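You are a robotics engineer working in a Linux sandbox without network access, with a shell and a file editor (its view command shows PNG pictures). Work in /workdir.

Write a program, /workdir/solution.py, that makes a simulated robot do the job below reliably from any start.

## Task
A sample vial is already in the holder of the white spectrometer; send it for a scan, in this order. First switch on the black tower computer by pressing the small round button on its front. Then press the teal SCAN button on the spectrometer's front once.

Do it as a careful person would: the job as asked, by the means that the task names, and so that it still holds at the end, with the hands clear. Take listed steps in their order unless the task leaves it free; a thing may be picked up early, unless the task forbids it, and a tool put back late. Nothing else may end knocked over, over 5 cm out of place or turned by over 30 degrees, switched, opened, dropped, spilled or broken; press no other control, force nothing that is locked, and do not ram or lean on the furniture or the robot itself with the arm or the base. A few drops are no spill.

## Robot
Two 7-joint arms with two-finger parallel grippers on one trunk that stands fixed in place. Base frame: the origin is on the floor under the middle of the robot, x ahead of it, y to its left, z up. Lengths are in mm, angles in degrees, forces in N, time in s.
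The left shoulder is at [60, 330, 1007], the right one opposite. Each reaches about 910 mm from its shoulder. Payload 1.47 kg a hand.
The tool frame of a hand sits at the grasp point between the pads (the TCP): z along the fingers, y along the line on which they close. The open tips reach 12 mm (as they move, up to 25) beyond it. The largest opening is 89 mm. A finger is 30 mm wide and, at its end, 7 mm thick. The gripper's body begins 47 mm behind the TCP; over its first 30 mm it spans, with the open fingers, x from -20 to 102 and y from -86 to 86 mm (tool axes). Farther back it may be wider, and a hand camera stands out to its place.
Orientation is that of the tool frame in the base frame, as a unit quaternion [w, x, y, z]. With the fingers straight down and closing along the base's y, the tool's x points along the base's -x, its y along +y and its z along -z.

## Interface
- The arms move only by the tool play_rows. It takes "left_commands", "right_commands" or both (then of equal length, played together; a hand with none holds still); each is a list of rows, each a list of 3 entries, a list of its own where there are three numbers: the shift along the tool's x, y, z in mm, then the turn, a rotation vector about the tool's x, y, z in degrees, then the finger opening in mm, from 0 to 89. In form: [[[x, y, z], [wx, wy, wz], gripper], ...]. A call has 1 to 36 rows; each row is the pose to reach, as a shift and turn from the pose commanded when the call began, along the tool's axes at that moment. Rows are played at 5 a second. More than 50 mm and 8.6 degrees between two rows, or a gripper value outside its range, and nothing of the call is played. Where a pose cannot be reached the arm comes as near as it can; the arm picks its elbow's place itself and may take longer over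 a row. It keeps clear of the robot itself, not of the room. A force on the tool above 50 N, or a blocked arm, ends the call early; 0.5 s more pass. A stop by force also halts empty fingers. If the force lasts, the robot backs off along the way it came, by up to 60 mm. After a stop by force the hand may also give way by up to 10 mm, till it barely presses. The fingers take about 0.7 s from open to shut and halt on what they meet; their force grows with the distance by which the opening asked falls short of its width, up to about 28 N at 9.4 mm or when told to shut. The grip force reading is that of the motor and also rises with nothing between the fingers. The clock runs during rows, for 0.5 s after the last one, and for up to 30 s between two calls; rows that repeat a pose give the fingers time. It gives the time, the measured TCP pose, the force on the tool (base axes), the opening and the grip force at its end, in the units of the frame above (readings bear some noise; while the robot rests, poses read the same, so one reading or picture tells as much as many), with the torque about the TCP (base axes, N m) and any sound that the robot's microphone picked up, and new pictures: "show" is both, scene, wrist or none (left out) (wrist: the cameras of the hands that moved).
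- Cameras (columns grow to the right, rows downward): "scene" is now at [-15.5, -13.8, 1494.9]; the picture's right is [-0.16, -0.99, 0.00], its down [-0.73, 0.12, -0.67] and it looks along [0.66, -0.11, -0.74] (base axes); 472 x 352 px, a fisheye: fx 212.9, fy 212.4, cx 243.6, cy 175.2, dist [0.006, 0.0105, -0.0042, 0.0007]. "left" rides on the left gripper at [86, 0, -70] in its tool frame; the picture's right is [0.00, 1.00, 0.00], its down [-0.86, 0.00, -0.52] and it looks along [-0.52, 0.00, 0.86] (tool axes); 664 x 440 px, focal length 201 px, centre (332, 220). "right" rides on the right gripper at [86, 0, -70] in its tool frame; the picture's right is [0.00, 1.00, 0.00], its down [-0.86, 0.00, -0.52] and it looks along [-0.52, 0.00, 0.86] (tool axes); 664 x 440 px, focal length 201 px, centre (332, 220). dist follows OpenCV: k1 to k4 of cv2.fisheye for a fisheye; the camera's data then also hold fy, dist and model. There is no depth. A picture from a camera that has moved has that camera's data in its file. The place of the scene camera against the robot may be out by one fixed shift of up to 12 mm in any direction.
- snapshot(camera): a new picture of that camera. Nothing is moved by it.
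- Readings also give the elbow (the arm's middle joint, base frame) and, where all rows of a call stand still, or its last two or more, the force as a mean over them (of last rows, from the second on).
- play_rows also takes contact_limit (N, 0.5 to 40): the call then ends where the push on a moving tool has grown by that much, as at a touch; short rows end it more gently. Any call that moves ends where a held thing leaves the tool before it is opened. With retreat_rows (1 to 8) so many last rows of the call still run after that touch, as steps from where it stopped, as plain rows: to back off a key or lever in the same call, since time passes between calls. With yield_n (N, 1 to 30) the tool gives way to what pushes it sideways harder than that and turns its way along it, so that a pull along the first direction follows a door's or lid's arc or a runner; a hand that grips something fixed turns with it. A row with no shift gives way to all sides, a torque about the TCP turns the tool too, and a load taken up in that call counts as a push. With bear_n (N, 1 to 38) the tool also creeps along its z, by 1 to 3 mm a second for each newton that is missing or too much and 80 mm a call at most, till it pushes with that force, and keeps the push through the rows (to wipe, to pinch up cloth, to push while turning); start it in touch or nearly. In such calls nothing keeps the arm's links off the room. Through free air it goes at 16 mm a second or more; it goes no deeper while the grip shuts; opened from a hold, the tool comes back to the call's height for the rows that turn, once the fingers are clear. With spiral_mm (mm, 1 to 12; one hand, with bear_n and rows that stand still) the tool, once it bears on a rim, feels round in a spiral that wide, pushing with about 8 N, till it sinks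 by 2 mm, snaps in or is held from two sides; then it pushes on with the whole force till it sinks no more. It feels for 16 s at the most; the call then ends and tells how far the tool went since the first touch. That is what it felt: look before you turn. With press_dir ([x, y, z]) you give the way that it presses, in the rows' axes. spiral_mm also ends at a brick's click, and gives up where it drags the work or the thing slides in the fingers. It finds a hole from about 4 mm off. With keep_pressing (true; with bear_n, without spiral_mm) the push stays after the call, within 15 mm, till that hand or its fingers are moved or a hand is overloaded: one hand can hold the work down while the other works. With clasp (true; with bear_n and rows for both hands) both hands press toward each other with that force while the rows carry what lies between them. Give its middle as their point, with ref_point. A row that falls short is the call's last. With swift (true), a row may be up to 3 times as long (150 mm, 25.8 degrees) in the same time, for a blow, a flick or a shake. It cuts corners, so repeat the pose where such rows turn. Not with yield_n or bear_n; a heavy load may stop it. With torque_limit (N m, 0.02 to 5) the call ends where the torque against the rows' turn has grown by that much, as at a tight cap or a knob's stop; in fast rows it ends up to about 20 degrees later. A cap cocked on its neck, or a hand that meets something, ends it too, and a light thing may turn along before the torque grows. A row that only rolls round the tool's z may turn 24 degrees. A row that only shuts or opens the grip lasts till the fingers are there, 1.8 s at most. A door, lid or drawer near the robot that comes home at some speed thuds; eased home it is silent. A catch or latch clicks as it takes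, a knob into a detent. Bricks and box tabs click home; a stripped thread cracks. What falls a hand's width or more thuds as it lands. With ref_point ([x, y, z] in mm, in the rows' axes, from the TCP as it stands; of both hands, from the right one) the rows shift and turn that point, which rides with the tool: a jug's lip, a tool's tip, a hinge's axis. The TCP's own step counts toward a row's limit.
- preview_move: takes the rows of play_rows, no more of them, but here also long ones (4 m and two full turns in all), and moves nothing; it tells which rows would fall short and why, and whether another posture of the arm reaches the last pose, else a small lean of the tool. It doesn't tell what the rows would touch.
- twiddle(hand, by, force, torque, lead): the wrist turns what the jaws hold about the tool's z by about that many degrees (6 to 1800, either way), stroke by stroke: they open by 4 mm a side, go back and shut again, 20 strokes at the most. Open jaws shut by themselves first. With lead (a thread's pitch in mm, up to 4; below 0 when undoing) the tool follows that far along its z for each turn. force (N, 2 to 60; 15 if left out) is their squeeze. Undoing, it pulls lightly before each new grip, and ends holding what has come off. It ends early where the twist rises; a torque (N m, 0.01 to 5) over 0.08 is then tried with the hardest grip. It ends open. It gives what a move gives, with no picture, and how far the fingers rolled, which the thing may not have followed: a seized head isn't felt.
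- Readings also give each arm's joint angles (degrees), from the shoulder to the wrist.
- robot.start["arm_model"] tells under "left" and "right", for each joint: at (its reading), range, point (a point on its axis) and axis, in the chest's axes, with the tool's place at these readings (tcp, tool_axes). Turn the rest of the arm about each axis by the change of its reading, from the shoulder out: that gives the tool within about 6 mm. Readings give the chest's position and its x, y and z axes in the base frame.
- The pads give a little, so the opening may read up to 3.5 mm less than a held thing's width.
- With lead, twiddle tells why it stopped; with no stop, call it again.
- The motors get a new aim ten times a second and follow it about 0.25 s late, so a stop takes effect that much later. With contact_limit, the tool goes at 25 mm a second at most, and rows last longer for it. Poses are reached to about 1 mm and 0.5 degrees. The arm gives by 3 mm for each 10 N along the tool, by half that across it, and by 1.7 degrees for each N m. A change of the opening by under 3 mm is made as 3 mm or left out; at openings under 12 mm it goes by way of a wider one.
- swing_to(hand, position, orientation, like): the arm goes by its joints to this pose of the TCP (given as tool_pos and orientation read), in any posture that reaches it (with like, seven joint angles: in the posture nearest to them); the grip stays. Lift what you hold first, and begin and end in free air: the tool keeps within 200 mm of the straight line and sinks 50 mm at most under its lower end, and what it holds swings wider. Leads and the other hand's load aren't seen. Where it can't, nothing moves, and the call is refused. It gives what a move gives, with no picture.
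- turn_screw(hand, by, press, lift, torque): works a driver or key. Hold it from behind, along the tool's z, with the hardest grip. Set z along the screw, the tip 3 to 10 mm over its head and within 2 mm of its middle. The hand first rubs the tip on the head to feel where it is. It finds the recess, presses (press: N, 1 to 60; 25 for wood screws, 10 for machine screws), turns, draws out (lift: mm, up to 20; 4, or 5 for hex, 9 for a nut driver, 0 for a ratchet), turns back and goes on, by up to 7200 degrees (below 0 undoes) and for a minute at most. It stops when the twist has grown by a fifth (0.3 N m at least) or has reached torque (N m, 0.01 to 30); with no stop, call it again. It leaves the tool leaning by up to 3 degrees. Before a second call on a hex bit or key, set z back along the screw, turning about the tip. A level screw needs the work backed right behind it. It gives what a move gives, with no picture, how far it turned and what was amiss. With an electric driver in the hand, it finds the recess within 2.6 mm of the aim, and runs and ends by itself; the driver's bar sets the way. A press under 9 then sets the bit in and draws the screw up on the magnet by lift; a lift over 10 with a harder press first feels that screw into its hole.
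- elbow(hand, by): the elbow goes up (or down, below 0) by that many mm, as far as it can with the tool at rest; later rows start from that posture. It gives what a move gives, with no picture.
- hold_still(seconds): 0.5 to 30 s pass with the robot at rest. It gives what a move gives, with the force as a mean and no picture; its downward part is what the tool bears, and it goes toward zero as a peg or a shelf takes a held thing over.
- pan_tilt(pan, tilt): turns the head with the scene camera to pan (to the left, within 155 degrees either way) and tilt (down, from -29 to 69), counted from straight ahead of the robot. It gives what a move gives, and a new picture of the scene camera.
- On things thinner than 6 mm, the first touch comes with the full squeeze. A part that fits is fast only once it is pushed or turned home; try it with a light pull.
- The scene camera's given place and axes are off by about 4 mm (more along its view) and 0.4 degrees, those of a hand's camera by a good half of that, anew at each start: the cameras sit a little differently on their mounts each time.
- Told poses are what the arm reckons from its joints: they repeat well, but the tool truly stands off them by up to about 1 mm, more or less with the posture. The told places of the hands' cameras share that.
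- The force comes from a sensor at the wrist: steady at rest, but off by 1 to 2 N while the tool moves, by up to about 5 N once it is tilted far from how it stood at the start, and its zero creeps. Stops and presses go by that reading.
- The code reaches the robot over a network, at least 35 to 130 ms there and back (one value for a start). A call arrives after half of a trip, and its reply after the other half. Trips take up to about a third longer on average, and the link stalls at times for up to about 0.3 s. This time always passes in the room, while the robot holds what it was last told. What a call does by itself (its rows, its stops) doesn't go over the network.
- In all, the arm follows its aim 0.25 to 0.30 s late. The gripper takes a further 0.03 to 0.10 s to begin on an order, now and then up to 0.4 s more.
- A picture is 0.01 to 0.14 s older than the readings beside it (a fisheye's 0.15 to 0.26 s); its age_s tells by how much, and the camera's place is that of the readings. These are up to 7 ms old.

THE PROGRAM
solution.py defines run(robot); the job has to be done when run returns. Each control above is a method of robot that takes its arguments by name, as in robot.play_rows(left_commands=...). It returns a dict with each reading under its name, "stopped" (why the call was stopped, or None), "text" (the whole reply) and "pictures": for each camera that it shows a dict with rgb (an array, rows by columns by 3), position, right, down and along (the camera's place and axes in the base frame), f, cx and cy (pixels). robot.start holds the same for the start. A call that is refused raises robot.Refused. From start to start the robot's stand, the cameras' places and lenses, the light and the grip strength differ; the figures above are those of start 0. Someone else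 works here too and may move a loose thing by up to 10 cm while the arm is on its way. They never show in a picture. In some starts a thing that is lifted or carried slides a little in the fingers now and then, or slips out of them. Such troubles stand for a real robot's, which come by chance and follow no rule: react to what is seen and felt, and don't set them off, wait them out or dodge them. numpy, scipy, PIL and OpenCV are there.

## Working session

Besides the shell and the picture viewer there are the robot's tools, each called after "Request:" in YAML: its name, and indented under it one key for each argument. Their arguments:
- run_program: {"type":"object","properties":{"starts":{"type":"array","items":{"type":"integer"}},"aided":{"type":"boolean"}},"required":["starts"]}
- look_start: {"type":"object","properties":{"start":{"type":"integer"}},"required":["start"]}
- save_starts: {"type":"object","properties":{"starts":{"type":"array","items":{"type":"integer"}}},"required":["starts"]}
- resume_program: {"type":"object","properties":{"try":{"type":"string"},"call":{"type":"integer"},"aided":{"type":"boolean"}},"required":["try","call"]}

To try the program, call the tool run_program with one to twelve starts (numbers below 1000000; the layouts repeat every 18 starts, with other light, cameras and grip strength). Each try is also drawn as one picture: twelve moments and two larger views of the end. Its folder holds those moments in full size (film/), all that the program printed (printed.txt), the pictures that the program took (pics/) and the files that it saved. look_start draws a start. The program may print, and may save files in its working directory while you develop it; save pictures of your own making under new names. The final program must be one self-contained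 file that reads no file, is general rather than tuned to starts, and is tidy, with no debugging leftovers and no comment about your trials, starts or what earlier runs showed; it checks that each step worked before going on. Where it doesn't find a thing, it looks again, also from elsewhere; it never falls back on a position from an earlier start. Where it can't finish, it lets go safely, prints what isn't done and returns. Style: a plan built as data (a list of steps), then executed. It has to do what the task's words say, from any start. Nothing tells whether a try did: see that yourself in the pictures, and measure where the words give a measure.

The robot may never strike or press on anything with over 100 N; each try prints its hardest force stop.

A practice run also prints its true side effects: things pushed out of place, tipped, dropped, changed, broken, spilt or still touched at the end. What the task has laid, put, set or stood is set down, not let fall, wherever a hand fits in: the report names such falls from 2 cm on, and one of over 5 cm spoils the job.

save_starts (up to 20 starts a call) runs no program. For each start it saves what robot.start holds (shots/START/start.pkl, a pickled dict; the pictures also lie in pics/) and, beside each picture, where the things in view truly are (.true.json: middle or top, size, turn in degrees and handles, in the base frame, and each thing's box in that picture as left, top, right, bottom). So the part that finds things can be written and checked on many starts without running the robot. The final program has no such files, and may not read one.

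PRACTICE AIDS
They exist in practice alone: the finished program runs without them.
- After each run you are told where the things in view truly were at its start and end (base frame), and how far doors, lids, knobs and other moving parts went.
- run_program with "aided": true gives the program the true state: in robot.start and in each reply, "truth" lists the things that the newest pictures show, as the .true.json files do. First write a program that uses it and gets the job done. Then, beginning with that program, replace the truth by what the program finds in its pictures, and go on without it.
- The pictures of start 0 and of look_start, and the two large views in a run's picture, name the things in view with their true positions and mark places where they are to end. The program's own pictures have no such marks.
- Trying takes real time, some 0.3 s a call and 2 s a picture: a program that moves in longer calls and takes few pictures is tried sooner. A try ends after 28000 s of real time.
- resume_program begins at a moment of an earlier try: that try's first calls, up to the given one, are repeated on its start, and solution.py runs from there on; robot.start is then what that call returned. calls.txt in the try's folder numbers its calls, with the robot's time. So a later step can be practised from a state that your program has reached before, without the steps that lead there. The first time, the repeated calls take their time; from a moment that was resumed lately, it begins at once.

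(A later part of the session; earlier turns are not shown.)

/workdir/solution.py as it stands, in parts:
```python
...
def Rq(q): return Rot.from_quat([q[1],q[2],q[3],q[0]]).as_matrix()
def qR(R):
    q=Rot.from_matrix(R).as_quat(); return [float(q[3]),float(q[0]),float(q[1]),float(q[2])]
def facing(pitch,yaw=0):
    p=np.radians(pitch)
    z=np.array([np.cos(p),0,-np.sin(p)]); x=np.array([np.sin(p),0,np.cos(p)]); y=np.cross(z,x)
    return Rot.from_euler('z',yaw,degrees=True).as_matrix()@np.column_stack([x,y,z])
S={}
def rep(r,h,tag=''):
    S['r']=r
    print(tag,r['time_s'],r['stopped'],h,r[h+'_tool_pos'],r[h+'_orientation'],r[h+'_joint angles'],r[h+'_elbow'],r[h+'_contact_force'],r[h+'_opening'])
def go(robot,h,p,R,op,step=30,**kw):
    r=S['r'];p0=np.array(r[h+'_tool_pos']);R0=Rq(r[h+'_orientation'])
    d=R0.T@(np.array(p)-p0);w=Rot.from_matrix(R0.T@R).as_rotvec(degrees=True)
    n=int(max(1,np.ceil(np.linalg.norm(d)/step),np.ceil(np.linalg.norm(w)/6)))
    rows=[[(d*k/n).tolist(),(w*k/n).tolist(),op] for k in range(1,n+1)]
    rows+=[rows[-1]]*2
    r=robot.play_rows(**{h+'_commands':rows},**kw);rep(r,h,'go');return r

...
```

View /workdir/a.png

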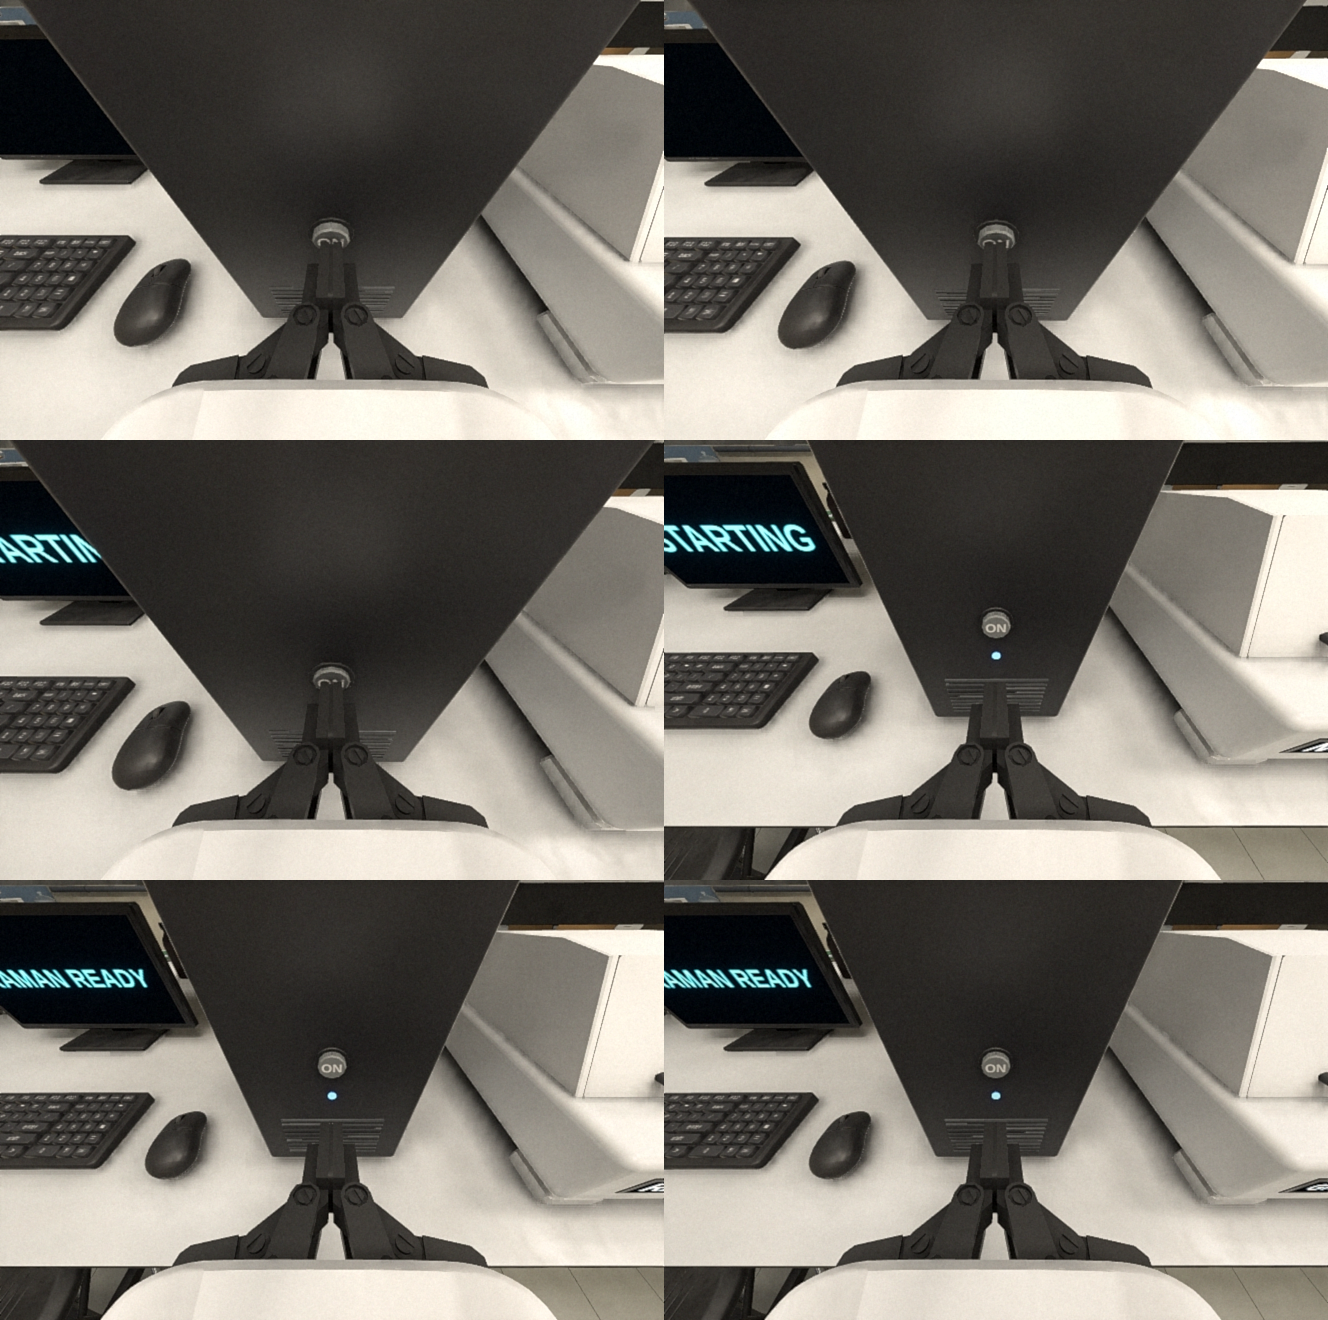

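View /workdir/b.png

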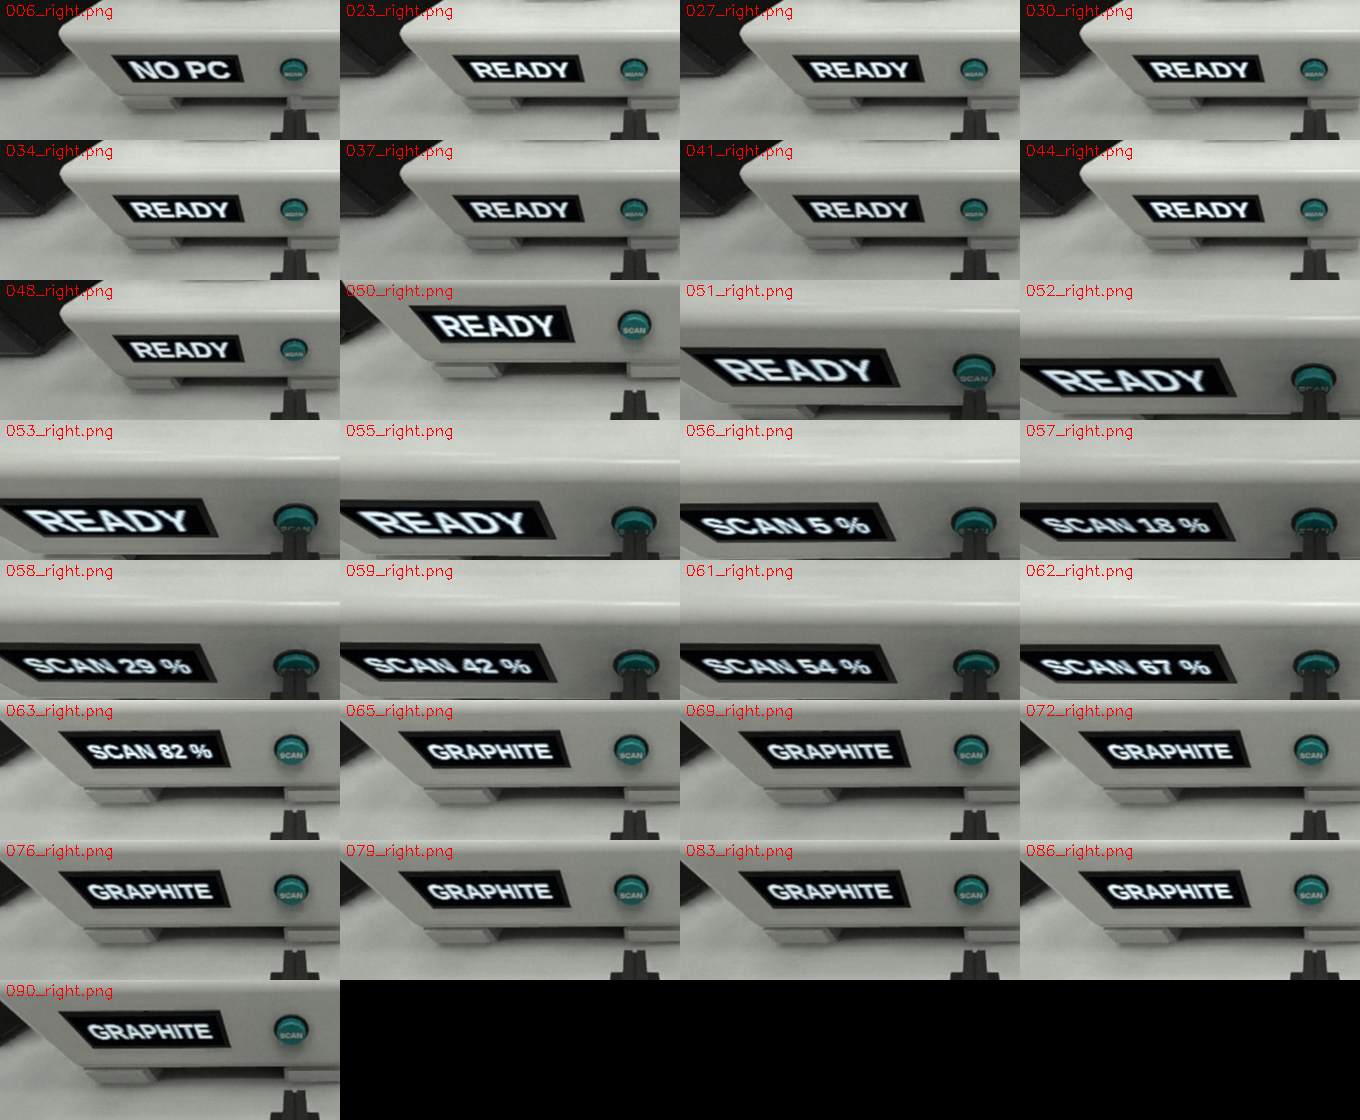

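```bash
cd /workdir; cp base.txt solution.py; cat >> solution.py <<'E'
TIP=np.array([15,0,24.])
def both(robot,pl,pr,Rl,Rr,show='wrist'):
    r=S['r'];out={}
    for h,p,R in (('left',pl,Rl),('right',pr,Rr)):
        p0=np.array(r[h+'_tool_pos']);R0=Rq(r[h+'_orientation'])
        d=R0.T@(np.array(p)-p0);w=Rot.from_matrix(R0.T@R).as_rotvec(degrees=True);n=7
        rows=[[(d*k/n).tolist(),(w*k/n).tolist(),0] for k in range(1,n+1)];rows+=[rows[-1]]*2
        out[h+'_commands']=rows
    r=robot.play_rows(**out,show=show);rep(r,'left');rep(r,'right');return r
LOG=[]
def keep(tag,r,h):
    LOG.append((tag,h,S['r']['time_s'],r['pictures'][h]))
def press(robot,h,B):
    R=facing(15);p=B+[0,0,2]-R@TIP
    go(robot,h,p+[-12,0,0],R,0,contact_limit=5)
    R0=Rq(S['r'][h+'_orientation']);a=R0.T@np.array([1,0,0.])
    ds=list(range(1,27))+[16,1,-14]
    r=robot.play_rows(**{h+'_commands':[[(a*d).tolist(),[0,0,0],0] for d in ds]},contact_limit=7,retreat_rows=3)
    rep(r,h,'press');print(r['text'] if h=='left' else [l for l in r['text'].splitlines() if 'heard' in l]);print({k:v for k,v in r.items() if k not in robot.start})
    return go(robot,h,p+[-70,0,10],R,0,show='wrist')
def run(robot):
    S['r']=robot.start
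    r=robot.swing_to(hand='left',position=[420,400,1230],orientation=qR(facing(30)),like=[0,-45,0,140,0,10,0]);rep(r,'left')
    r=robot.swing_to(hand='right',position=[420,-400,1230],orientation=qR(facing(30)),like=[0,-45,0,140,0,10,0]);rep(r,'right')
    r=robot.pan_tilt(pan=0,tilt=35)
    T={t['name']:t for t in r['truth']}
    B=np.array(T['computer power button']['handles'][0]);C=np.array(T['raman spectrometer scan button']['handles'][0])
    for y,z in ((400,1230),(300,1290),(220,1200)):
        r=both(robot,[420,y,z],[420,-y,z],facing(30),facing(30));keep('survey',r,'left');keep('survey',r,'right')
    R=facing(15)
    for h,P in (('right',C),('left',B)):
        for o in ([-80,35,25],[-80,-35,25],[-70,0,10]):
            r=go(robot,h,P+[0,0,2]-R@TIP+o,R,0,show='wrist');keep('close',r,h)
    keep('after',press(robot,'left',B),'left')
    for k in range(4):
        S['r']=robot.hold_still(seconds=2.5);keep('boot',robot.snapshot(camera='right'),'right')
    keep('after',press(robot,'right',C),'right')
    for k in range(4):
        S['r']=robot.hold_still(seconds=2.5);keep('scan',robot.snapshot(camera='right'),'right')
    pickle.dump((B,C,LOG),open('log.pkl','wb'))
E
```

```text
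(no output)
```

Request:
run_program:
  starts: [1,2,3,4,5,6,7,8,12,13,15,16]
  aided: true

```text
start 1: the program ran to its end; ended at 74 s after 34 calls; force stops 0; side effects: none; picture: runs/004_start1/film.png
truly, at the start (base frame, mm): computer power button middle [761.0, 280.0, 1070.0], slid to -0.0 (shut 0.0, open 3.0); raman spectrometer scan button middle [701.0, -175.0, 970.0], slid to -0.0 (shut 0.0, open 3.0)
truly, at the end (base frame, mm): computer power button middle [761.0, 280.0, 1070.0], slid to -0.0 (shut 0.0, open 3.0); raman spectrometer scan button middle [701.0, -175.0, 970.0], slid to -0.0 (shut 0.0, open 3.0); vial cap middle [720.0, -299.0, 955.0], turned -90.0 degrees; sample vial middle [720.0, -300.0, 929.0], turned -90.0 degrees; vial cap middle [820.0, -323.0, 955.0], turned -90.0 degrees; sample vial middle [820.0, -324.0, 929.0], turned -90.0 degrees; computer mouse middle [790.0, 500.0, 919.0], turned -80.0 degrees; raman spectrometer lid middle [921.0, -100.0, 1089.0], turned to -0.0 degrees (shut 0.0, open 62.0); beaker middle [750.0, -530.0, 948.0], turned -90.0 degrees
truly, parts that move: computer power button slides from 0 (shut) to 3 (open) mm: -0 at the start, -0 to -0 on the way, -0 at the end; raman spectrometer scan button slides from 0 (shut) to 3 (open) mm: -0 at the start, -0 to -0 on the way, -0 at the end; raman spectrometer lid turns from 0 (shut) to 62 (open) degrees: -0 at the start, -0 to -0 on the way, -0 at the end
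 -36.2, -3.4] [119.0, 328.0, 1299.0] [-0.2, -0.1, 0.2] 0.0
go 26.8 None left [651.1, 244.1, 1088.5] [-0.001, 0.794, 0.0, 0.608] [4.6, 4.1, 14.4, 135.7, 31.1, -38.3, -21.3] [130.0, 311.0, 1295.9] [-0.2, -0.1, 0.0] 0.0
go 28.1 None left [660.3, 280.6, 1073.2] [-0.001, 0.794, 0.0, 0.608] [-0.6, 5.9, 11.8, 137.4, 17.9, -39.3, -12.3] [140.9, 320.2, 1292.8] [0.1, -0.2, 0.4] 0.0
go 31.5 None left [719.3, 280.0, 1064.7] [-0.001, 0.791, 0.0, 0.611] [0.0, 16.5, 10.6, 124.8, 17.5, -38.1, -14.3] [193.1, 320.0, 1273.3] [0.1, -0.1, 0.2] 0.0
press 37.0 None left [693.7, 279.9, 1063.9] [-0.001, 0.791, 0.0, 0.611] [-0.2, 12.7, 10.9, 130.6, 17.1, -39.9, -13.0] [175.0, 319.9, 1280.9] [-0.1, -0.1, -0.2] 0.0
time_s: 37.0
left_tool_pos: [693.7, 279.9, 1063.9]
left_orientation: [-0.001, 0.791, 0.0, 0.611]
left_contact_force: [-0.1, -0.1, -0.2]
left_ft_torque: [0.02, -0.02, 0.02]
left_opening: 0.0
left_gripper_force: 17.4
left_joint angles: [-0.2, 12.7, 10.9, 130.6, 17.1, -39.9, -13.0]
left_elbow: [175.0, 319.9, 1280.9]
right_tool_pos: [600.9, -174.9, 973.7]
right_orientation: [0.0, 0.793, 0.0, 0.609]
right_contact_force: [-1.7, -2.2, 1.6]
right_ft_torque: [0.08, 0.1, 0.3]
right_opening: 0.0
right_gripper_force: 18.4
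right_joint angles: [-91.5, -37.8, 113.0, 146.4, 17.1, -46.5, 29.1]
right_elbow: [113.2, -134.8, 1226.1]
left joints allow a turn about the tool's z of: [330.0, -320.0]
a touch in row 19; it went on from row 27
chest position: [0.1, 0.1, 1006.9]
chest axes: [[1.0, 0.0, 0.0], [0.0, 1.0, 0.0], [0.0, 0.0, 1.0]]
head pan, tilt: [0.0, 35.1]
heard: click
{"left joints allow a turn about the tool's z of": [330.0, -320.0], 'a touch in row 19; it went on from row 27': '', 'heard': 'click'}
go 38.3 None left [661.2, 280.6, 1073.8] [0.002, 0.794, 0.003, 0.608] [-0.3, 5.9, 11.3, 137.2, 17.4, -39.2, -11.5] [140.9, 320.1, 1293.2] [-0.2, 0.0, 0.3] 0.0
go 54.3 None right [658.7, -175.0, 963.7] [0.0, 0.794, 0.0, 0.608] [-104.1, -43.8, 118.6, 135.2, 11.7, -44.3, 33.9] [158.1, -127.1, 1201.1] [-1.5, -1.5, 0.8] 0.0
press 59.7 None right [634.0, -174.8, 963.5] [0.0, 0.793, 0.0, 0.609] [-99.2, -42.4, 116.5, 140.1, 13.4, -45.8, 33.4] [141.1, -124.9, 1206.8] [-1.4, -2.1, 0.8] 0.0
['heard: click']
{"right joints allow a turn about the tool's z of": [180.0, -310.0], 'a touch in row 19; it went on from row 27': '', 'heard': 'click'}
go 61.1 None right [601.2, -175.5, 973.4] [0.001, 0.794, 0.0, 0.608] [-91.0, -38.7, 111.9, 146.5, 15.9, -46.3, 30.7] [112.1, -132.0, 1223.1] [-1.6, -1.6, 0.8] 0.0

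start 2: the program ran to its end; ended at 73 s after 34 calls; force stops 0; side effects: none; picture: runs/004_start2/film.png
truly, at the start (base frame, mm): computer power button middle [711.0, 230.0, 1070.0], slid to -0.0 (shut 0.0, open 3.0); raman spectrometer scan button middle [651.0, -225.0, 970.0], slid to -0.0 (shut 0.0, open 3.0); vial cap middle [670.0, -349.0, 955.0], turned -90.0 degrees
truly, at the end (base frame, mm): computer power button middle [711.0, 230.0, 1070.0], slid to -0.0 (shut 0.0, open 3.0); raman spectrometer scan button middle [651.0, -225.0, 970.0], slid to -0.0 (shut 0.0, open 3.0); vial cap middle [670.0, -349.0, 955.0], turned -90.0 degrees; sample vial middle [670.0, -350.0, 929.0], turned -90.0 degrees; vial cap middle [770.0, -373.0, 955.0], turned -90.0 degrees; sample vial middle [770.0, -374.0, 929.0], turned -90.0 degrees; computer mouse middle [740.0, 450.0, 919.0], turned -80.0 degrees; raman spectrometer lid middle [871.0, -150.0, 1089.0], turned to -0.0 degrees (shut 0.0, open 62.0); beaker middle [700.0, -580.0, 948.0], turned -90.0 degrees
truly, parts that move: computer power button slides from 0 (shut) to 3 (open) mm: -0 at the start, -0 to -0 on the way, -0 at the end; raman spectrometer scan button slides from 0 (shut) to 3 (open) mm: -0 at the start, -0 to -0 on the way, -0 at the end; raman spectrometer lid turns from 0 (shut) to 62 (open) degrees: -0 at the start, -0 to -0 on the way, -0 at the end
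02.2, 1303.0] [-0.2, 0.2, -0.1] 0.0
go 26.2 None left [600.7, 194.8, 1089.3] [0.001, 0.793, -0.003, 0.609] [-17.6, -0.3, 48.4, 139.9, 46.4, -42.6, -28.9] [104.0, 302.9, 1299.9] [-0.2, 0.3, -0.2] 0.0
go 27.6 None left [610.9, 229.8, 1073.8] [0.001, 0.793, 0.003, 0.61] [-20.9, 0.9, 44.4, 143.2, 34.5, -43.3, -20.5] [112.0, 311.0, 1299.0] [0.0, 0.3, -0.4] 0.0
go 31.0 None left [669.4, 229.9, 1063.0] [0.002, 0.793, 0.003, 0.61] [-17.8, 14.4, 41.5, 130.8, 35.4, -45.3, -30.0] [176.0, 331.1, 1280.9] [-0.3, 0.2, -0.1] 0.0
press 36.4 None left [644.2, 230.0, 1062.8] [0.001, 0.793, 0.002, 0.61] [-18.5, 9.8, 42.1, 136.4, 34.6, -45.8, -26.0] [155.0, 325.1, 1289.0] [0.0, 0.2, -0.1] 0.0
time_s: 36.4
left_tool_pos: [644.2, 230.0, 1062.8]
left_orientation: [0.001, 0.793, 0.002, 0.61]
left_contact_force: [0.0, 0.2, -0.1]
left_ft_torque: [-0.06, 0.01, 0.01]
left_opening: 0.0
left_gripper_force: 22.4
left_joint angles: [-18.5, 9.8, 42.1, 136.4, 34.6, -45.8, -26.0]
left_elbow: [155.0, 325.1, 1289.0]
right_tool_pos: [551.1, -225.2, 973.2]
right_orientation: [-0.001, 0.793, 0.002, 0.609]
right_contact_force: [-0.5, -1.7, 0.1]
right_ft_torque: [0.04, -0.02, 0.38]
right_opening: 0.0
right_gripper_force: 22.5
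right_joint angles: [-90.3, -27.8, 109.6, 158.7, 14.2, -56.3, 23.4]
right_elbow: [109.9, -178.0, 1257.9]
left joints allow a turn about the tool's z of: [150.0, -290.0]
a touch in row 19; it went on from row 27
chest position: [0.0, -0.1, 1007.2]
chest axes: [[1.0, 0.0, 0.0], [0.0, 1.0, 0.0], [0.0, 0.0, 1.0]]
head pan, tilt: [0.1, 35.0]
heard: click
{"left joints allow a turn about the tool's z of": [150.0, -290.0], 'a touch in row 19; it went on from row 27': '', 'heard': 'click'}
go 37.8 None left [611.0, 230.5, 1074.5] [-0.002, 0.793, 0.0, 0.609] [-19.2, 0.8, 42.7, 143.1, 34.7, -43.3, -21.1] [111.9, 310.0, 1299.2] [-0.4, 0.3, -0.2] 0.0
go 53.8 None right [609.1, -225.0, 963.7] [0.0, 0.793, 0.001, 0.609] [-104.1, -35.9, 116.6, 147.8, 7.9, -53.9, 30.5] [151.9, -156.1, 1231.3] [-0.5, -1.8, 0.1] 0.0
press 59.2 None right [583.7, -225.3, 964.2] [-0.001, 0.793, 0.001, 0.609] [-98.9, -34.0, 113.9, 152.6, 9.7, -55.5, 29.4] [136.1, -157.9, 1237.8] [-0.3, -1.8, 0.1] 0.0
['heard: click']
{"right joints allow a turn about the tool's z of": [170.0, -300.0], 'a touch in row 19; it went on from row 27': '', 'heard': 'click'}
go 60.6 None right [551.3, -224.7, 973.4] [0.002, 0.794, -0.001, 0.608] [-88.4, -29.4, 107.9, 158.7, 14.1, -55.3, 25.0] [105.9, -171.2, 1254.1] [-0.2, -2.0, 0.2] 0.0

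start 3: the program ran to its end; ended at 75 s after 34 calls; force stops 0; side effects: none; picture: runs/004_start3/film.png
truly, at the start (base frame, mm): computer power button middle [661.0, 230.0, 1070.0], slid to -0.0 (shut 0.0, open 3.0); raman spectrometer scan button middle [601.0, -225.0, 970.0], slid to -0.0 (shut 0.0, open 3.0); vial cap middle [620.0, -349.0, 955.0], turned -90.0 degrees; sample vial middle [620.0, -350.0, 929.0], turned -90.0 degrees
truly, at the end (base frame, mm): computer power button middle [661.0, 230.0, 1070.0], slid to -0.0 (shut 0.0, open 3.0); raman spectrometer scan button middle [601.0, -225.0, 970.0], slid to -0.0 (shut 0.0, open 3.0); vial cap middle [620.0, -349.0, 955.0], turned -90.0 degrees; sample vial middle [620.0, -350.0, 929.0], turned -90.0 degrees; vial cap middle [720.0, -373.0, 955.0], turned -90.0 degrees; sample vial middle [720.0, -374.0, 929.0], turned -90.0 degrees; computer mouse middle [690.0, 450.0, 919.0], turned -80.0 degrees; raman spectrometer lid middle [821.0, -150.0, 1089.0], turned to -0.0 degrees (shut 0.0, open 62.0); beaker middle [650.0, -580.0, 948.0], turned -90.0 degrees
truly, parts that move: computer power button slides from 0 (shut) to 3 (open) mm: -0 at the start, -0 to -0 on the way, -0 at the end; raman spectrometer scan button slides from 0 (shut) to 3 (open) mm: -0 at the start, -0 to -0 on the way, -0 at the end; raman spectrometer lid turns from 0 (shut) to 62 (open) degrees: -0 at the start, -0 to -0 on the way, -0 at the end
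0, 1299.9] [-0.5, 0.4, 0.1] 0.0
go 26.8 None left [551.7, 195.2, 1088.4] [0.0, 0.793, -0.001, 0.609] [-17.1, -12.3, 49.7, 149.5, 47.1, -39.1, -20.7] [43.9, 283.0, 1299.9] [-0.5, 0.1, 0.1] 0.0
go 28.3 None left [560.2, 230.3, 1073.4] [0.0, 0.794, -0.001, 0.608] [-16.6, -10.7, 41.1, 153.6, 32.9, -41.3, -12.3] [55.0, 292.9, 1302.1] [-0.7, 0.0, -0.1] 0.0
go 31.7 None left [618.8, 230.4, 1063.9] [0.0, 0.793, -0.001, 0.609] [-17.9, 4.3, 41.4, 141.9, 33.8, -45.3, -21.9] [129.1, 315.9, 1295.9] [-0.5, 0.3, -0.1] 0.0
press 37.2 None left [593.4, 230.2, 1063.9] [-0.001, 0.793, -0.001, 0.609] [-17.4, -1.0, 41.3, 147.2, 33.3, -45.0, -17.8] [103.0, 307.0, 1301.0] [-0.4, -0.1, -0.4] 0.0
time_s: 37.2
left_tool_pos: [593.4, 230.2, 1063.9]
left_orientation: [-0.001, 0.793, -0.001, 0.609]
left_contact_force: [-0.4, -0.1, -0.4]
left_ft_torque: [0.03, -0.05, 0.0]
left_opening: 0.0
left_gripper_force: 16.9
left_joint angles: [-17.4, -1.0, 41.3, 147.2, 33.3, -45.0, -17.8]
left_elbow: [103.0, 307.0, 1301.0]
right_tool_pos: [501.7, -225.1, 973.6]
right_orientation: [0.001, 0.795, 0.001, 0.606]
right_contact_force: [-0.5, -0.2, -0.8]
right_ft_torque: [0.0, -0.13, 0.02]
right_opening: 0.0
right_gripper_force: 19.4
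right_joint angles: [-16.8, 10.3, 49.3, 163.6, 35.1, -70.8, -12.5]
right_elbow: [153.9, -317.1, 1288.9]
left joints allow a turn about the tool's z of: [150.0, -190.0]
a touch in row 19; it went on from row 27
chest position: [-0.3, -0.0, 1007.0]
chest axes: [[1.0, 0.0, 0.0], [0.0, 1.0, 0.0], [0.0, 0.0, 1.0]]
head pan, tilt: [0.0, 34.9]
heard: click
{"left joints allow a turn about the tool's z of": [150.0, -190.0], 'a touch in row 19; it went on from row 27': '', 'heard': 'click'}
go 38.7 None left [561.1, 229.7, 1073.8] [0.0, 0.793, -0.002, 0.609] [-15.9, -10.4, 40.5, 153.3, 33.3, -41.3, -12.8] [56.0, 294.0, 1301.9] [-0.7, 0.0, -0.2] 0.0
go 55.0 None right [558.9, -225.3, 963.1] [0.001, 0.793, 0.0, 0.609] [-15.9, 20.8, 43.3, 152.8, 29.6, -71.2, -18.8] [204.0, -334.1, 1267.1] [-0.6, -0.3, -0.9] 0.0
press 60.7 None right [533.6, -225.4, 963.5] [0.001, 0.793, 0.0, 0.609] [-15.2, 18.0, 44.2, 157.5, 31.0, -72.9, -16.1] [191.0, -327.9, 1274.1] [-0.8, -0.2, -0.8] 0.0
['heard: click']
{"right joints allow a turn about the tool's z of": [230.0, -170.0], 'a touch in row 20; it went on from row 27': '', 'heard': 'click'}
go 62.2 None right [501.0, -225.1, 973.6] [0.001, 0.793, 0.0, 0.609] [-14.9, 10.6, 47.2, 163.6, 34.8, -71.7, -12.1] [155.9, -316.2, 1288.1] [-0.6, -0.6, -1.2] 0.0

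start 4: the program ran to its end; ended at 74 s after 34 calls; force stops 0; side effects: none; picture: runs/004_start4/film.png
truly, at the start (base frame, mm): computer power button middle [761.0, 280.0, 1070.0], slid to -0.0 (shut 0.0, open 3.0); raman spectrometer scan button middle [701.0, -175.0, 970.0], slid to -0.0 (shut 0.0, open 3.0)
truly, at the end (base frame, mm): computer power button middle [761.0, 280.0, 1070.0], slid to -0.0 (shut 0.0, open 3.0); raman spectrometer scan button middle [701.0, -175.0, 970.0], slid to -0.0 (shut 0.0, open 3.0); vial cap middle [720.0, -299.0, 955.0], turned -90.0 degrees; sample vial middle [720.0, -300.0, 929.0], turned -90.0 degrees; vial cap middle [820.0, -323.0, 955.0], turned -90.0 degrees; sample vial middle [820.0, -324.0, 929.0], turned -90.0 degrees; computer mouse middle [790.0, 500.0, 919.0], turned -80.0 degrees; raman spectrometer lid middle [921.0, -100.0, 1089.0], turned to -0.0 degrees (shut 0.0, open 62.0); beaker middle [750.0, -530.0, 948.0], turned -90.0 degrees
truly, parts that move: computer power button slides from 0 (shut) to 3 (open) mm: -0 at the start, -0 to -0 on the way, -0 at the end; raman spectrometer scan button slides from 0 (shut) to 3 (open) mm: -0 at the start, -0 to -0 on the way, -0 at the end; raman spectrometer lid turns from 0 (shut) to 62 (open) degrees: -0 at the start, -0 to -0 on the way, -0 at the end
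[-0.4, -0.3, -0.1] 0.0
go 25.9 None left [650.6, 244.6, 1088.8] [-0.002, 0.792, 0.0, 0.61] [1.4, 4.2, 17.8, 135.8, 31.3, -38.9, -21.7] [130.9, 311.9, 1296.0] [-0.1, 0.0, 0.0] 0.0
go 27.3 None left [660.8, 280.6, 1073.5] [0.001, 0.794, -0.001, 0.607] [-4.1, 5.9, 15.1, 137.3, 17.4, -39.1, -12.2] [141.0, 321.9, 1293.0] [-0.1, -0.1, 0.1] 0.0
go 30.7 None left [719.4, 279.3, 1064.1] [0.001, 0.794, -0.001, 0.608] [-2.8, 16.5, 13.7, 124.7, 18.1, -37.4, -15.6] [193.0, 323.9, 1273.1] [-0.1, -0.1, -0.1] 0.0
press 36.3 None left [693.7, 279.5, 1063.3] [0.001, 0.794, 0.0, 0.608] [-3.2, 12.6, 14.1, 130.5, 17.4, -39.2, -13.8] [173.9, 323.0, 1282.0] [0.0, -0.2, 0.2] 0.0
time_s: 36.3
left_tool_pos: [693.7, 279.5, 1063.3]
left_orientation: [0.001, 0.794, 0.0, 0.608]
left_contact_force: [0.0, -0.2, 0.2]
left_ft_torque: [0.01, 0.01, 0.04]
left_opening: 0.0
left_gripper_force: 17.7
left_joint angles: [-3.2, 12.6, 14.1, 130.5, 17.4, -39.2, -13.8]
left_elbow: [173.9, 323.0, 1282.0]
right_tool_pos: [601.1, -175.1, 973.6]
right_orientation: [-0.001, 0.793, -0.001, 0.609]
right_contact_force: [-0.4, -0.4, -4.3]
right_ft_torque: [0.02, -0.64, 0.06]
right_opening: 0.0
right_gripper_force: 14.0
right_joint angles: [-91.7, -37.7, 113.2, 146.4, 17.0, -46.7, 29.2]
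right_elbow: [113.9, -135.9, 1226.1]
left joints allow a turn about the tool's z of: [330.0, -320.0]
a touch in row 19; it went on from row 27
chest position: [0.1, -0.1, 1006.9]
chest axes: [[1.0, 0.0, 0.0001], [0.0, 1.0, 0.0], [-0.0001, 0.0, 1.0]]
head pan, tilt: [0.0, 35.0]
heard: click
{"left joints allow a turn about the tool's z of": [330.0, -320.0], 'a touch in row 19; it went on from row 27': '', 'heard': 'click'}
go 37.7 None left [661.4, 279.4, 1074.1] [0.001, 0.794, -0.001, 0.608] [-3.4, 5.9, 14.5, 137.1, 17.5, -39.0, -12.3] [140.9, 322.0, 1293.0] [-0.1, -0.2, 0.1] 0.0
go 53.7 None right [658.7, -175.3, 963.7] [-0.001, 0.793, -0.001, 0.609] [-104.2, -43.8, 118.7, 135.2, 11.7, -44.6, 34.1] [158.9, -127.0, 1201.0] [-0.8, -0.3, -4.4] 0.0
press 59.3 None right [633.7, -174.6, 963.9] [-0.002, 0.793, -0.001, 0.609] [-99.3, -42.3, 116.6, 140.1, 13.4, -46.0, 33.5] [141.0, -126.0, 1208.0] [-1.0, -0.6, -4.0] 0.0
['heard: click']
{"right joints allow a turn about the tool's z of": [180.0, -310.0], 'a touch in row 19; it went on from row 27': '', 'heard': 'click'}
go 60.7 None right [601.5, -175.7, 973.2] [0.003, 0.793, 0.001, 0.609] [-91.0, -39.0, 112.0, 146.4, 16.0, -46.3, 30.6] [112.0, -130.7, 1222.1] [-0.1, -0.9, -4.6] 0.0

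start 5: the program ran to its end; ended at 72 s after 34 calls; force stops 0; side effects: none; picture: runs/004_start5/film.png
truly, at the start (base frame, mm): computer power button middle [711.0, 230.0, 1070.0], slid to -0.0 (shut 0.0, open 3.0); raman spectrometer scan button middle [651.0, -225.0, 970.0], slid to -0.0 (shut 0.0, open 3.0)
truly, at the end (base frame, mm): computer power button middle [711.0, 230.0, 1070.0], slid to -0.0 (shut 0.0, open 3.0); raman spectrometer scan button middle [651.0, -225.0, 970.0], slid to -0.0 (shut 0.0, open 3.0); vial cap middle [670.0, -349.0, 955.0], turned -90.0 degrees; sample vial middle [670.0, -350.0, 929.0], turned -90.0 degrees; vial cap middle [770.0, -373.0, 955.0], turned -90.0 degrees; sample vial middle [770.0, -374.0, 929.0], turned -90.0 degrees; computer mouse middle [740.0, 450.0, 919.0], turned -80.0 degrees; raman spectrometer lid middle [871.0, -150.0, 1089.0], turned to -0.0 degrees (shut 0.0, open 62.0); beaker middle [700.0, -580.0, 948.0], turned -90.0 degrees
truly, parts that move: computer power button slides from 0 (shut) to 3 (open) mm: -0 at the start, -0 to -0 on the way, -0 at the end; raman spectrometer scan button slides from 0 (shut) to 3 (open) mm: -0 at the start, -0 to -0 on the way, -0 at the end; raman spectrometer lid turns from 0 (shut) to 62 (open) degrees: -0 at the start, -0 to -0 on the way, -0 at the end
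, 304.1, 1303.0] [-0.7, -0.9, 2.0] 0.0
go 25.9 None left [601.4, 194.0, 1089.1] [0.003, 0.794, 0.001, 0.608] [-17.0, 0.1, 48.1, 139.6, 46.9, -42.7, -29.1] [104.9, 303.0, 1300.2] [-0.4, -0.8, 2.1] 0.0
go 27.3 None left [610.5, 230.4, 1073.7] [-0.002, 0.794, 0.0, 0.608] [-20.4, 0.7, 44.0, 143.2, 34.9, -43.1, -21.2] [112.0, 310.0, 1300.1] [-0.4, -0.9, 2.1] 0.0
go 30.6 None left [669.0, 229.8, 1064.0] [-0.002, 0.791, -0.001, 0.612] [-17.4, 14.4, 41.2, 130.9, 35.2, -45.7, -30.3] [176.0, 330.2, 1280.9] [-0.6, -0.8, 2.3] 0.0
press 36.1 None left [643.8, 230.5, 1063.6] [0.001, 0.791, 0.001, 0.612] [-18.4, 9.8, 41.9, 136.6, 34.1, -46.2, -25.6] [155.0, 325.0, 1289.0] [-0.7, -0.6, 2.0] 0.0
time_s: 36.1
left_tool_pos: [643.8, 230.5, 1063.6]
left_orientation: [0.001, 0.791, 0.001, 0.612]
left_contact_force: [-0.7, -0.6, 2.0]
left_ft_torque: [0.03, 0.26, 0.1]
left_opening: 0.0
left_gripper_force: 23.1
left_joint angles: [-18.4, 9.8, 41.9, 136.6, 34.1, -46.2, -25.6]
left_elbow: [155.0, 325.0, 1289.0]
right_tool_pos: [551.7, -225.1, 973.6]
right_orientation: [0.002, 0.793, -0.002, 0.609]
right_contact_force: [2.6, 2.6, -4.8]
right_ft_torque: [-0.15, -0.62, -0.36]
right_opening: 0.0
right_gripper_force: 22.2
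right_joint angles: [-90.5, -26.8, 110.8, 158.5, 16.2, -55.8, 21.5]
right_elbow: [110.0, -182.0, 1260.0]
left joints allow a turn about the tool's z of: [150.0, -290.0]
a touch in row 19; it went on from row 27
chest position: [0.0, -0.0, 1007.0]
chest axes: [[1.0, 0.0, 0.0], [0.0, 1.0, 0.0], [0.0, 0.0, 1.0]]
head pan, tilt: [0.1, 35.1]
heard: click
{"left joints allow a turn about the tool's z of": [150.0, -290.0], 'a touch in row 19; it went on from row 27': '', 'heard': 'click'}
go 37.4 None left [611.2, 229.7, 1074.4] [-0.002, 0.793, 0.0, 0.609] [-19.0, 0.8, 42.6, 143.0, 35.0, -43.1, -21.3] [112.0, 310.2, 1299.1] [-0.6, -0.8, 2.2] 0.0
go 53.1 None right [608.9, -225.3, 964.2] [0.0, 0.793, 0.001, 0.609] [-104.7, -35.0, 117.5, 147.7, 8.5, -53.9, 29.2] [153.0, -159.9, 1233.0] [2.4, 3.1, -4.3] 0.0
press 58.6 None right [583.7, -224.9, 964.1] [0.0, 0.794, 0.001, 0.608] [-99.4, -33.1, 114.9, 152.6, 10.6, -55.4, 28.0] [135.9, -161.8, 1239.9] [2.3, 2.8, -4.8] 0.0
['heard: click']
{"right joints allow a turn about the tool's z of": [170.0, -300.0], 'a touch in row 19; it went on from row 27': '', 'heard': 'click'}
go 59.9 None right [550.9, -225.0, 973.5] [0.0, 0.793, 0.001, 0.609] [-89.7, -28.1, 109.1, 158.8, 14.2, -56.0, 23.7] [109.0, -176.9, 1257.0] [2.4, 2.8, -4.8] 0.0

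start 6: the program ran to its end; ended at 72 s after 34 calls; force stops 0; side effects: none; picture: runs/004_start6/film.png
truly, at the start (base frame, mm): computer power button middle [661.0, 230.0, 1070.0], slid to -0.0 (shut 0.0, open 3.0); raman spectrometer scan button middle [601.0, -225.0, 970.0], slid to -0.0 (shut 0.0, open 3.0)
truly, at the end (base frame, mm): computer power button middle [661.0, 230.0, 1070.0], slid to -0.0 (shut 0.0, open 3.0); raman spectrometer scan button middle [601.0, -225.0, 970.0], slid to -0.0 (shut 0.0, open 3.0); vial cap middle [620.0, -349.0, 955.0], turned -90.0 degrees; sample vial middle [620.0, -350.0, 929.0], turned -90.0 degrees; vial cap middle [720.0, -373.0, 955.0], turned -90.0 degrees; sample vial middle [720.0, -374.0, 929.0], turned -90.0 degrees; computer mouse middle [690.0, 450.0, 919.0], turned -80.0 degrees; raman spectrometer lid middle [821.0, -150.0, 1089.0], turned to -0.0 degrees (shut 0.0, open 62.0); beaker middle [650.0, -580.0, 948.0], turned -90.0 degrees
truly, parts that move: computer power button slides from 0 (shut) to 3 (open) mm: -0 at the start, -0 to -0 on the way, -0 at the end; raman spectrometer scan button slides from 0 (shut) to 3 (open) mm: -0 at the start, -0 to -0 on the way, -0 at the end; raman spectrometer lid turns from 0 (shut) to 62 (open) degrees: -0 at the start, -0 to -0 on the way, -0 at the end
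.0] [22.1, 300.0, 1301.1] [0.1, 0.0, 0.0] 0.0
go 25.6 None left [551.7, 195.1, 1088.8] [0.0, 0.792, 0.0, 0.61] [-15.5, -11.8, 48.4, 149.5, 47.3, -39.8, -21.1] [46.1, 285.1, 1301.1] [0.1, 0.1, -0.1] 0.0
go 26.9 None left [561.0, 229.7, 1073.0] [0.0, 0.792, 0.0, 0.61] [-15.6, -10.0, 40.3, 153.3, 33.2, -42.0, -12.8] [57.9, 294.0, 1303.0] [-0.2, -0.1, -0.4] 0.0
go 30.2 None left [618.9, 231.1, 1063.7] [-0.001, 0.795, 0.0, 0.607] [-16.9, 3.9, 40.1, 142.1, 33.7, -44.7, -21.6] [127.1, 315.1, 1297.0] [0.0, 0.0, -0.3] 0.0
press 35.8 None left [594.1, 230.3, 1063.3] [-0.001, 0.795, 0.0, 0.607] [-16.3, -1.0, 40.1, 147.1, 33.4, -44.5, -17.9] [102.7, 307.0, 1300.9] [0.2, 0.0, -0.4] 0.0
time_s: 35.8
left_tool_pos: [594.1, 230.3, 1063.3]
left_orientation: [-0.001, 0.795, 0.0, 0.607]
left_contact_force: [0.2, 0.0, -0.4]
left_ft_torque: [-0.02, -0.03, 0.01]
left_opening: 0.0
left_gripper_force: 22.1
left_joint angles: [-16.3, -1.0, 40.1, 147.1, 33.4, -44.5, -17.9]
left_elbow: [102.7, 307.0, 1300.9]
right_tool_pos: [500.6, -225.2, 973.4]
right_orientation: [0.001, 0.793, 0.001, 0.609]
right_contact_force: [-0.5, 0.0, -0.9]
right_ft_torque: [-0.03, -0.15, 0.0]
right_opening: 0.0
right_gripper_force: 23.0
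right_joint angles: [-16.9, 11.2, 49.4, 163.7, 34.9, -72.3, -12.7]
right_elbow: [158.1, -317.9, 1288.0]
left joints allow a turn about the tool's z of: [150.0, -190.0]
a touch in row 19; it went on from row 27
chest position: [0.1, 0.2, 1007.0]
chest axes: [[1.0, 0.0, 0.0], [0.0, 1.0, 0.0], [0.0, 0.0, 1.0]]
head pan, tilt: [0.1, 35.1]
heard: click
{"left joints allow a turn about the tool's z of": [150.0, -190.0], 'a touch in row 19; it went on from row 27': '', 'heard': 'click'}
go 37.2 None left [560.8, 230.2, 1074.3] [0.0, 0.794, -0.001, 0.608] [-14.7, -10.5, 39.3, 153.3, 33.2, -41.1, -12.9] [55.9, 295.0, 1303.0] [0.2, 0.1, -0.4] 0.0
go 52.9 None right [558.8, -225.7, 963.7] [0.001, 0.793, 0.001, 0.609] [-16.2, 20.7, 43.6, 152.9, 29.6, -71.2, -18.9] [204.0, -334.1, 1268.1] [-0.3, 0.0, -1.1] 0.0
press 58.4 None right [534.4, -225.1, 963.9] [0.001, 0.793, 0.001, 0.609] [-15.3, 18.1, 44.4, 157.3, 31.1, -73.0, -16.4] [191.9, -328.2, 1274.0] [-0.1, -0.5, -1.3] 0.0
['heard: click']
{"right joints allow a turn about the tool's z of": [230.0, -170.0], 'a touch in row 19; it went on from row 27': '', 'heard': 'click'}
go 59.8 None right [500.3, -225.2, 973.6] [0.002, 0.793, 0.001, 0.609] [-15.0, 10.7, 47.5, 163.8, 34.8, -72.0, -12.2] [156.0, -316.0, 1287.9] [-0.2, -0.2, -0.7] 0.0

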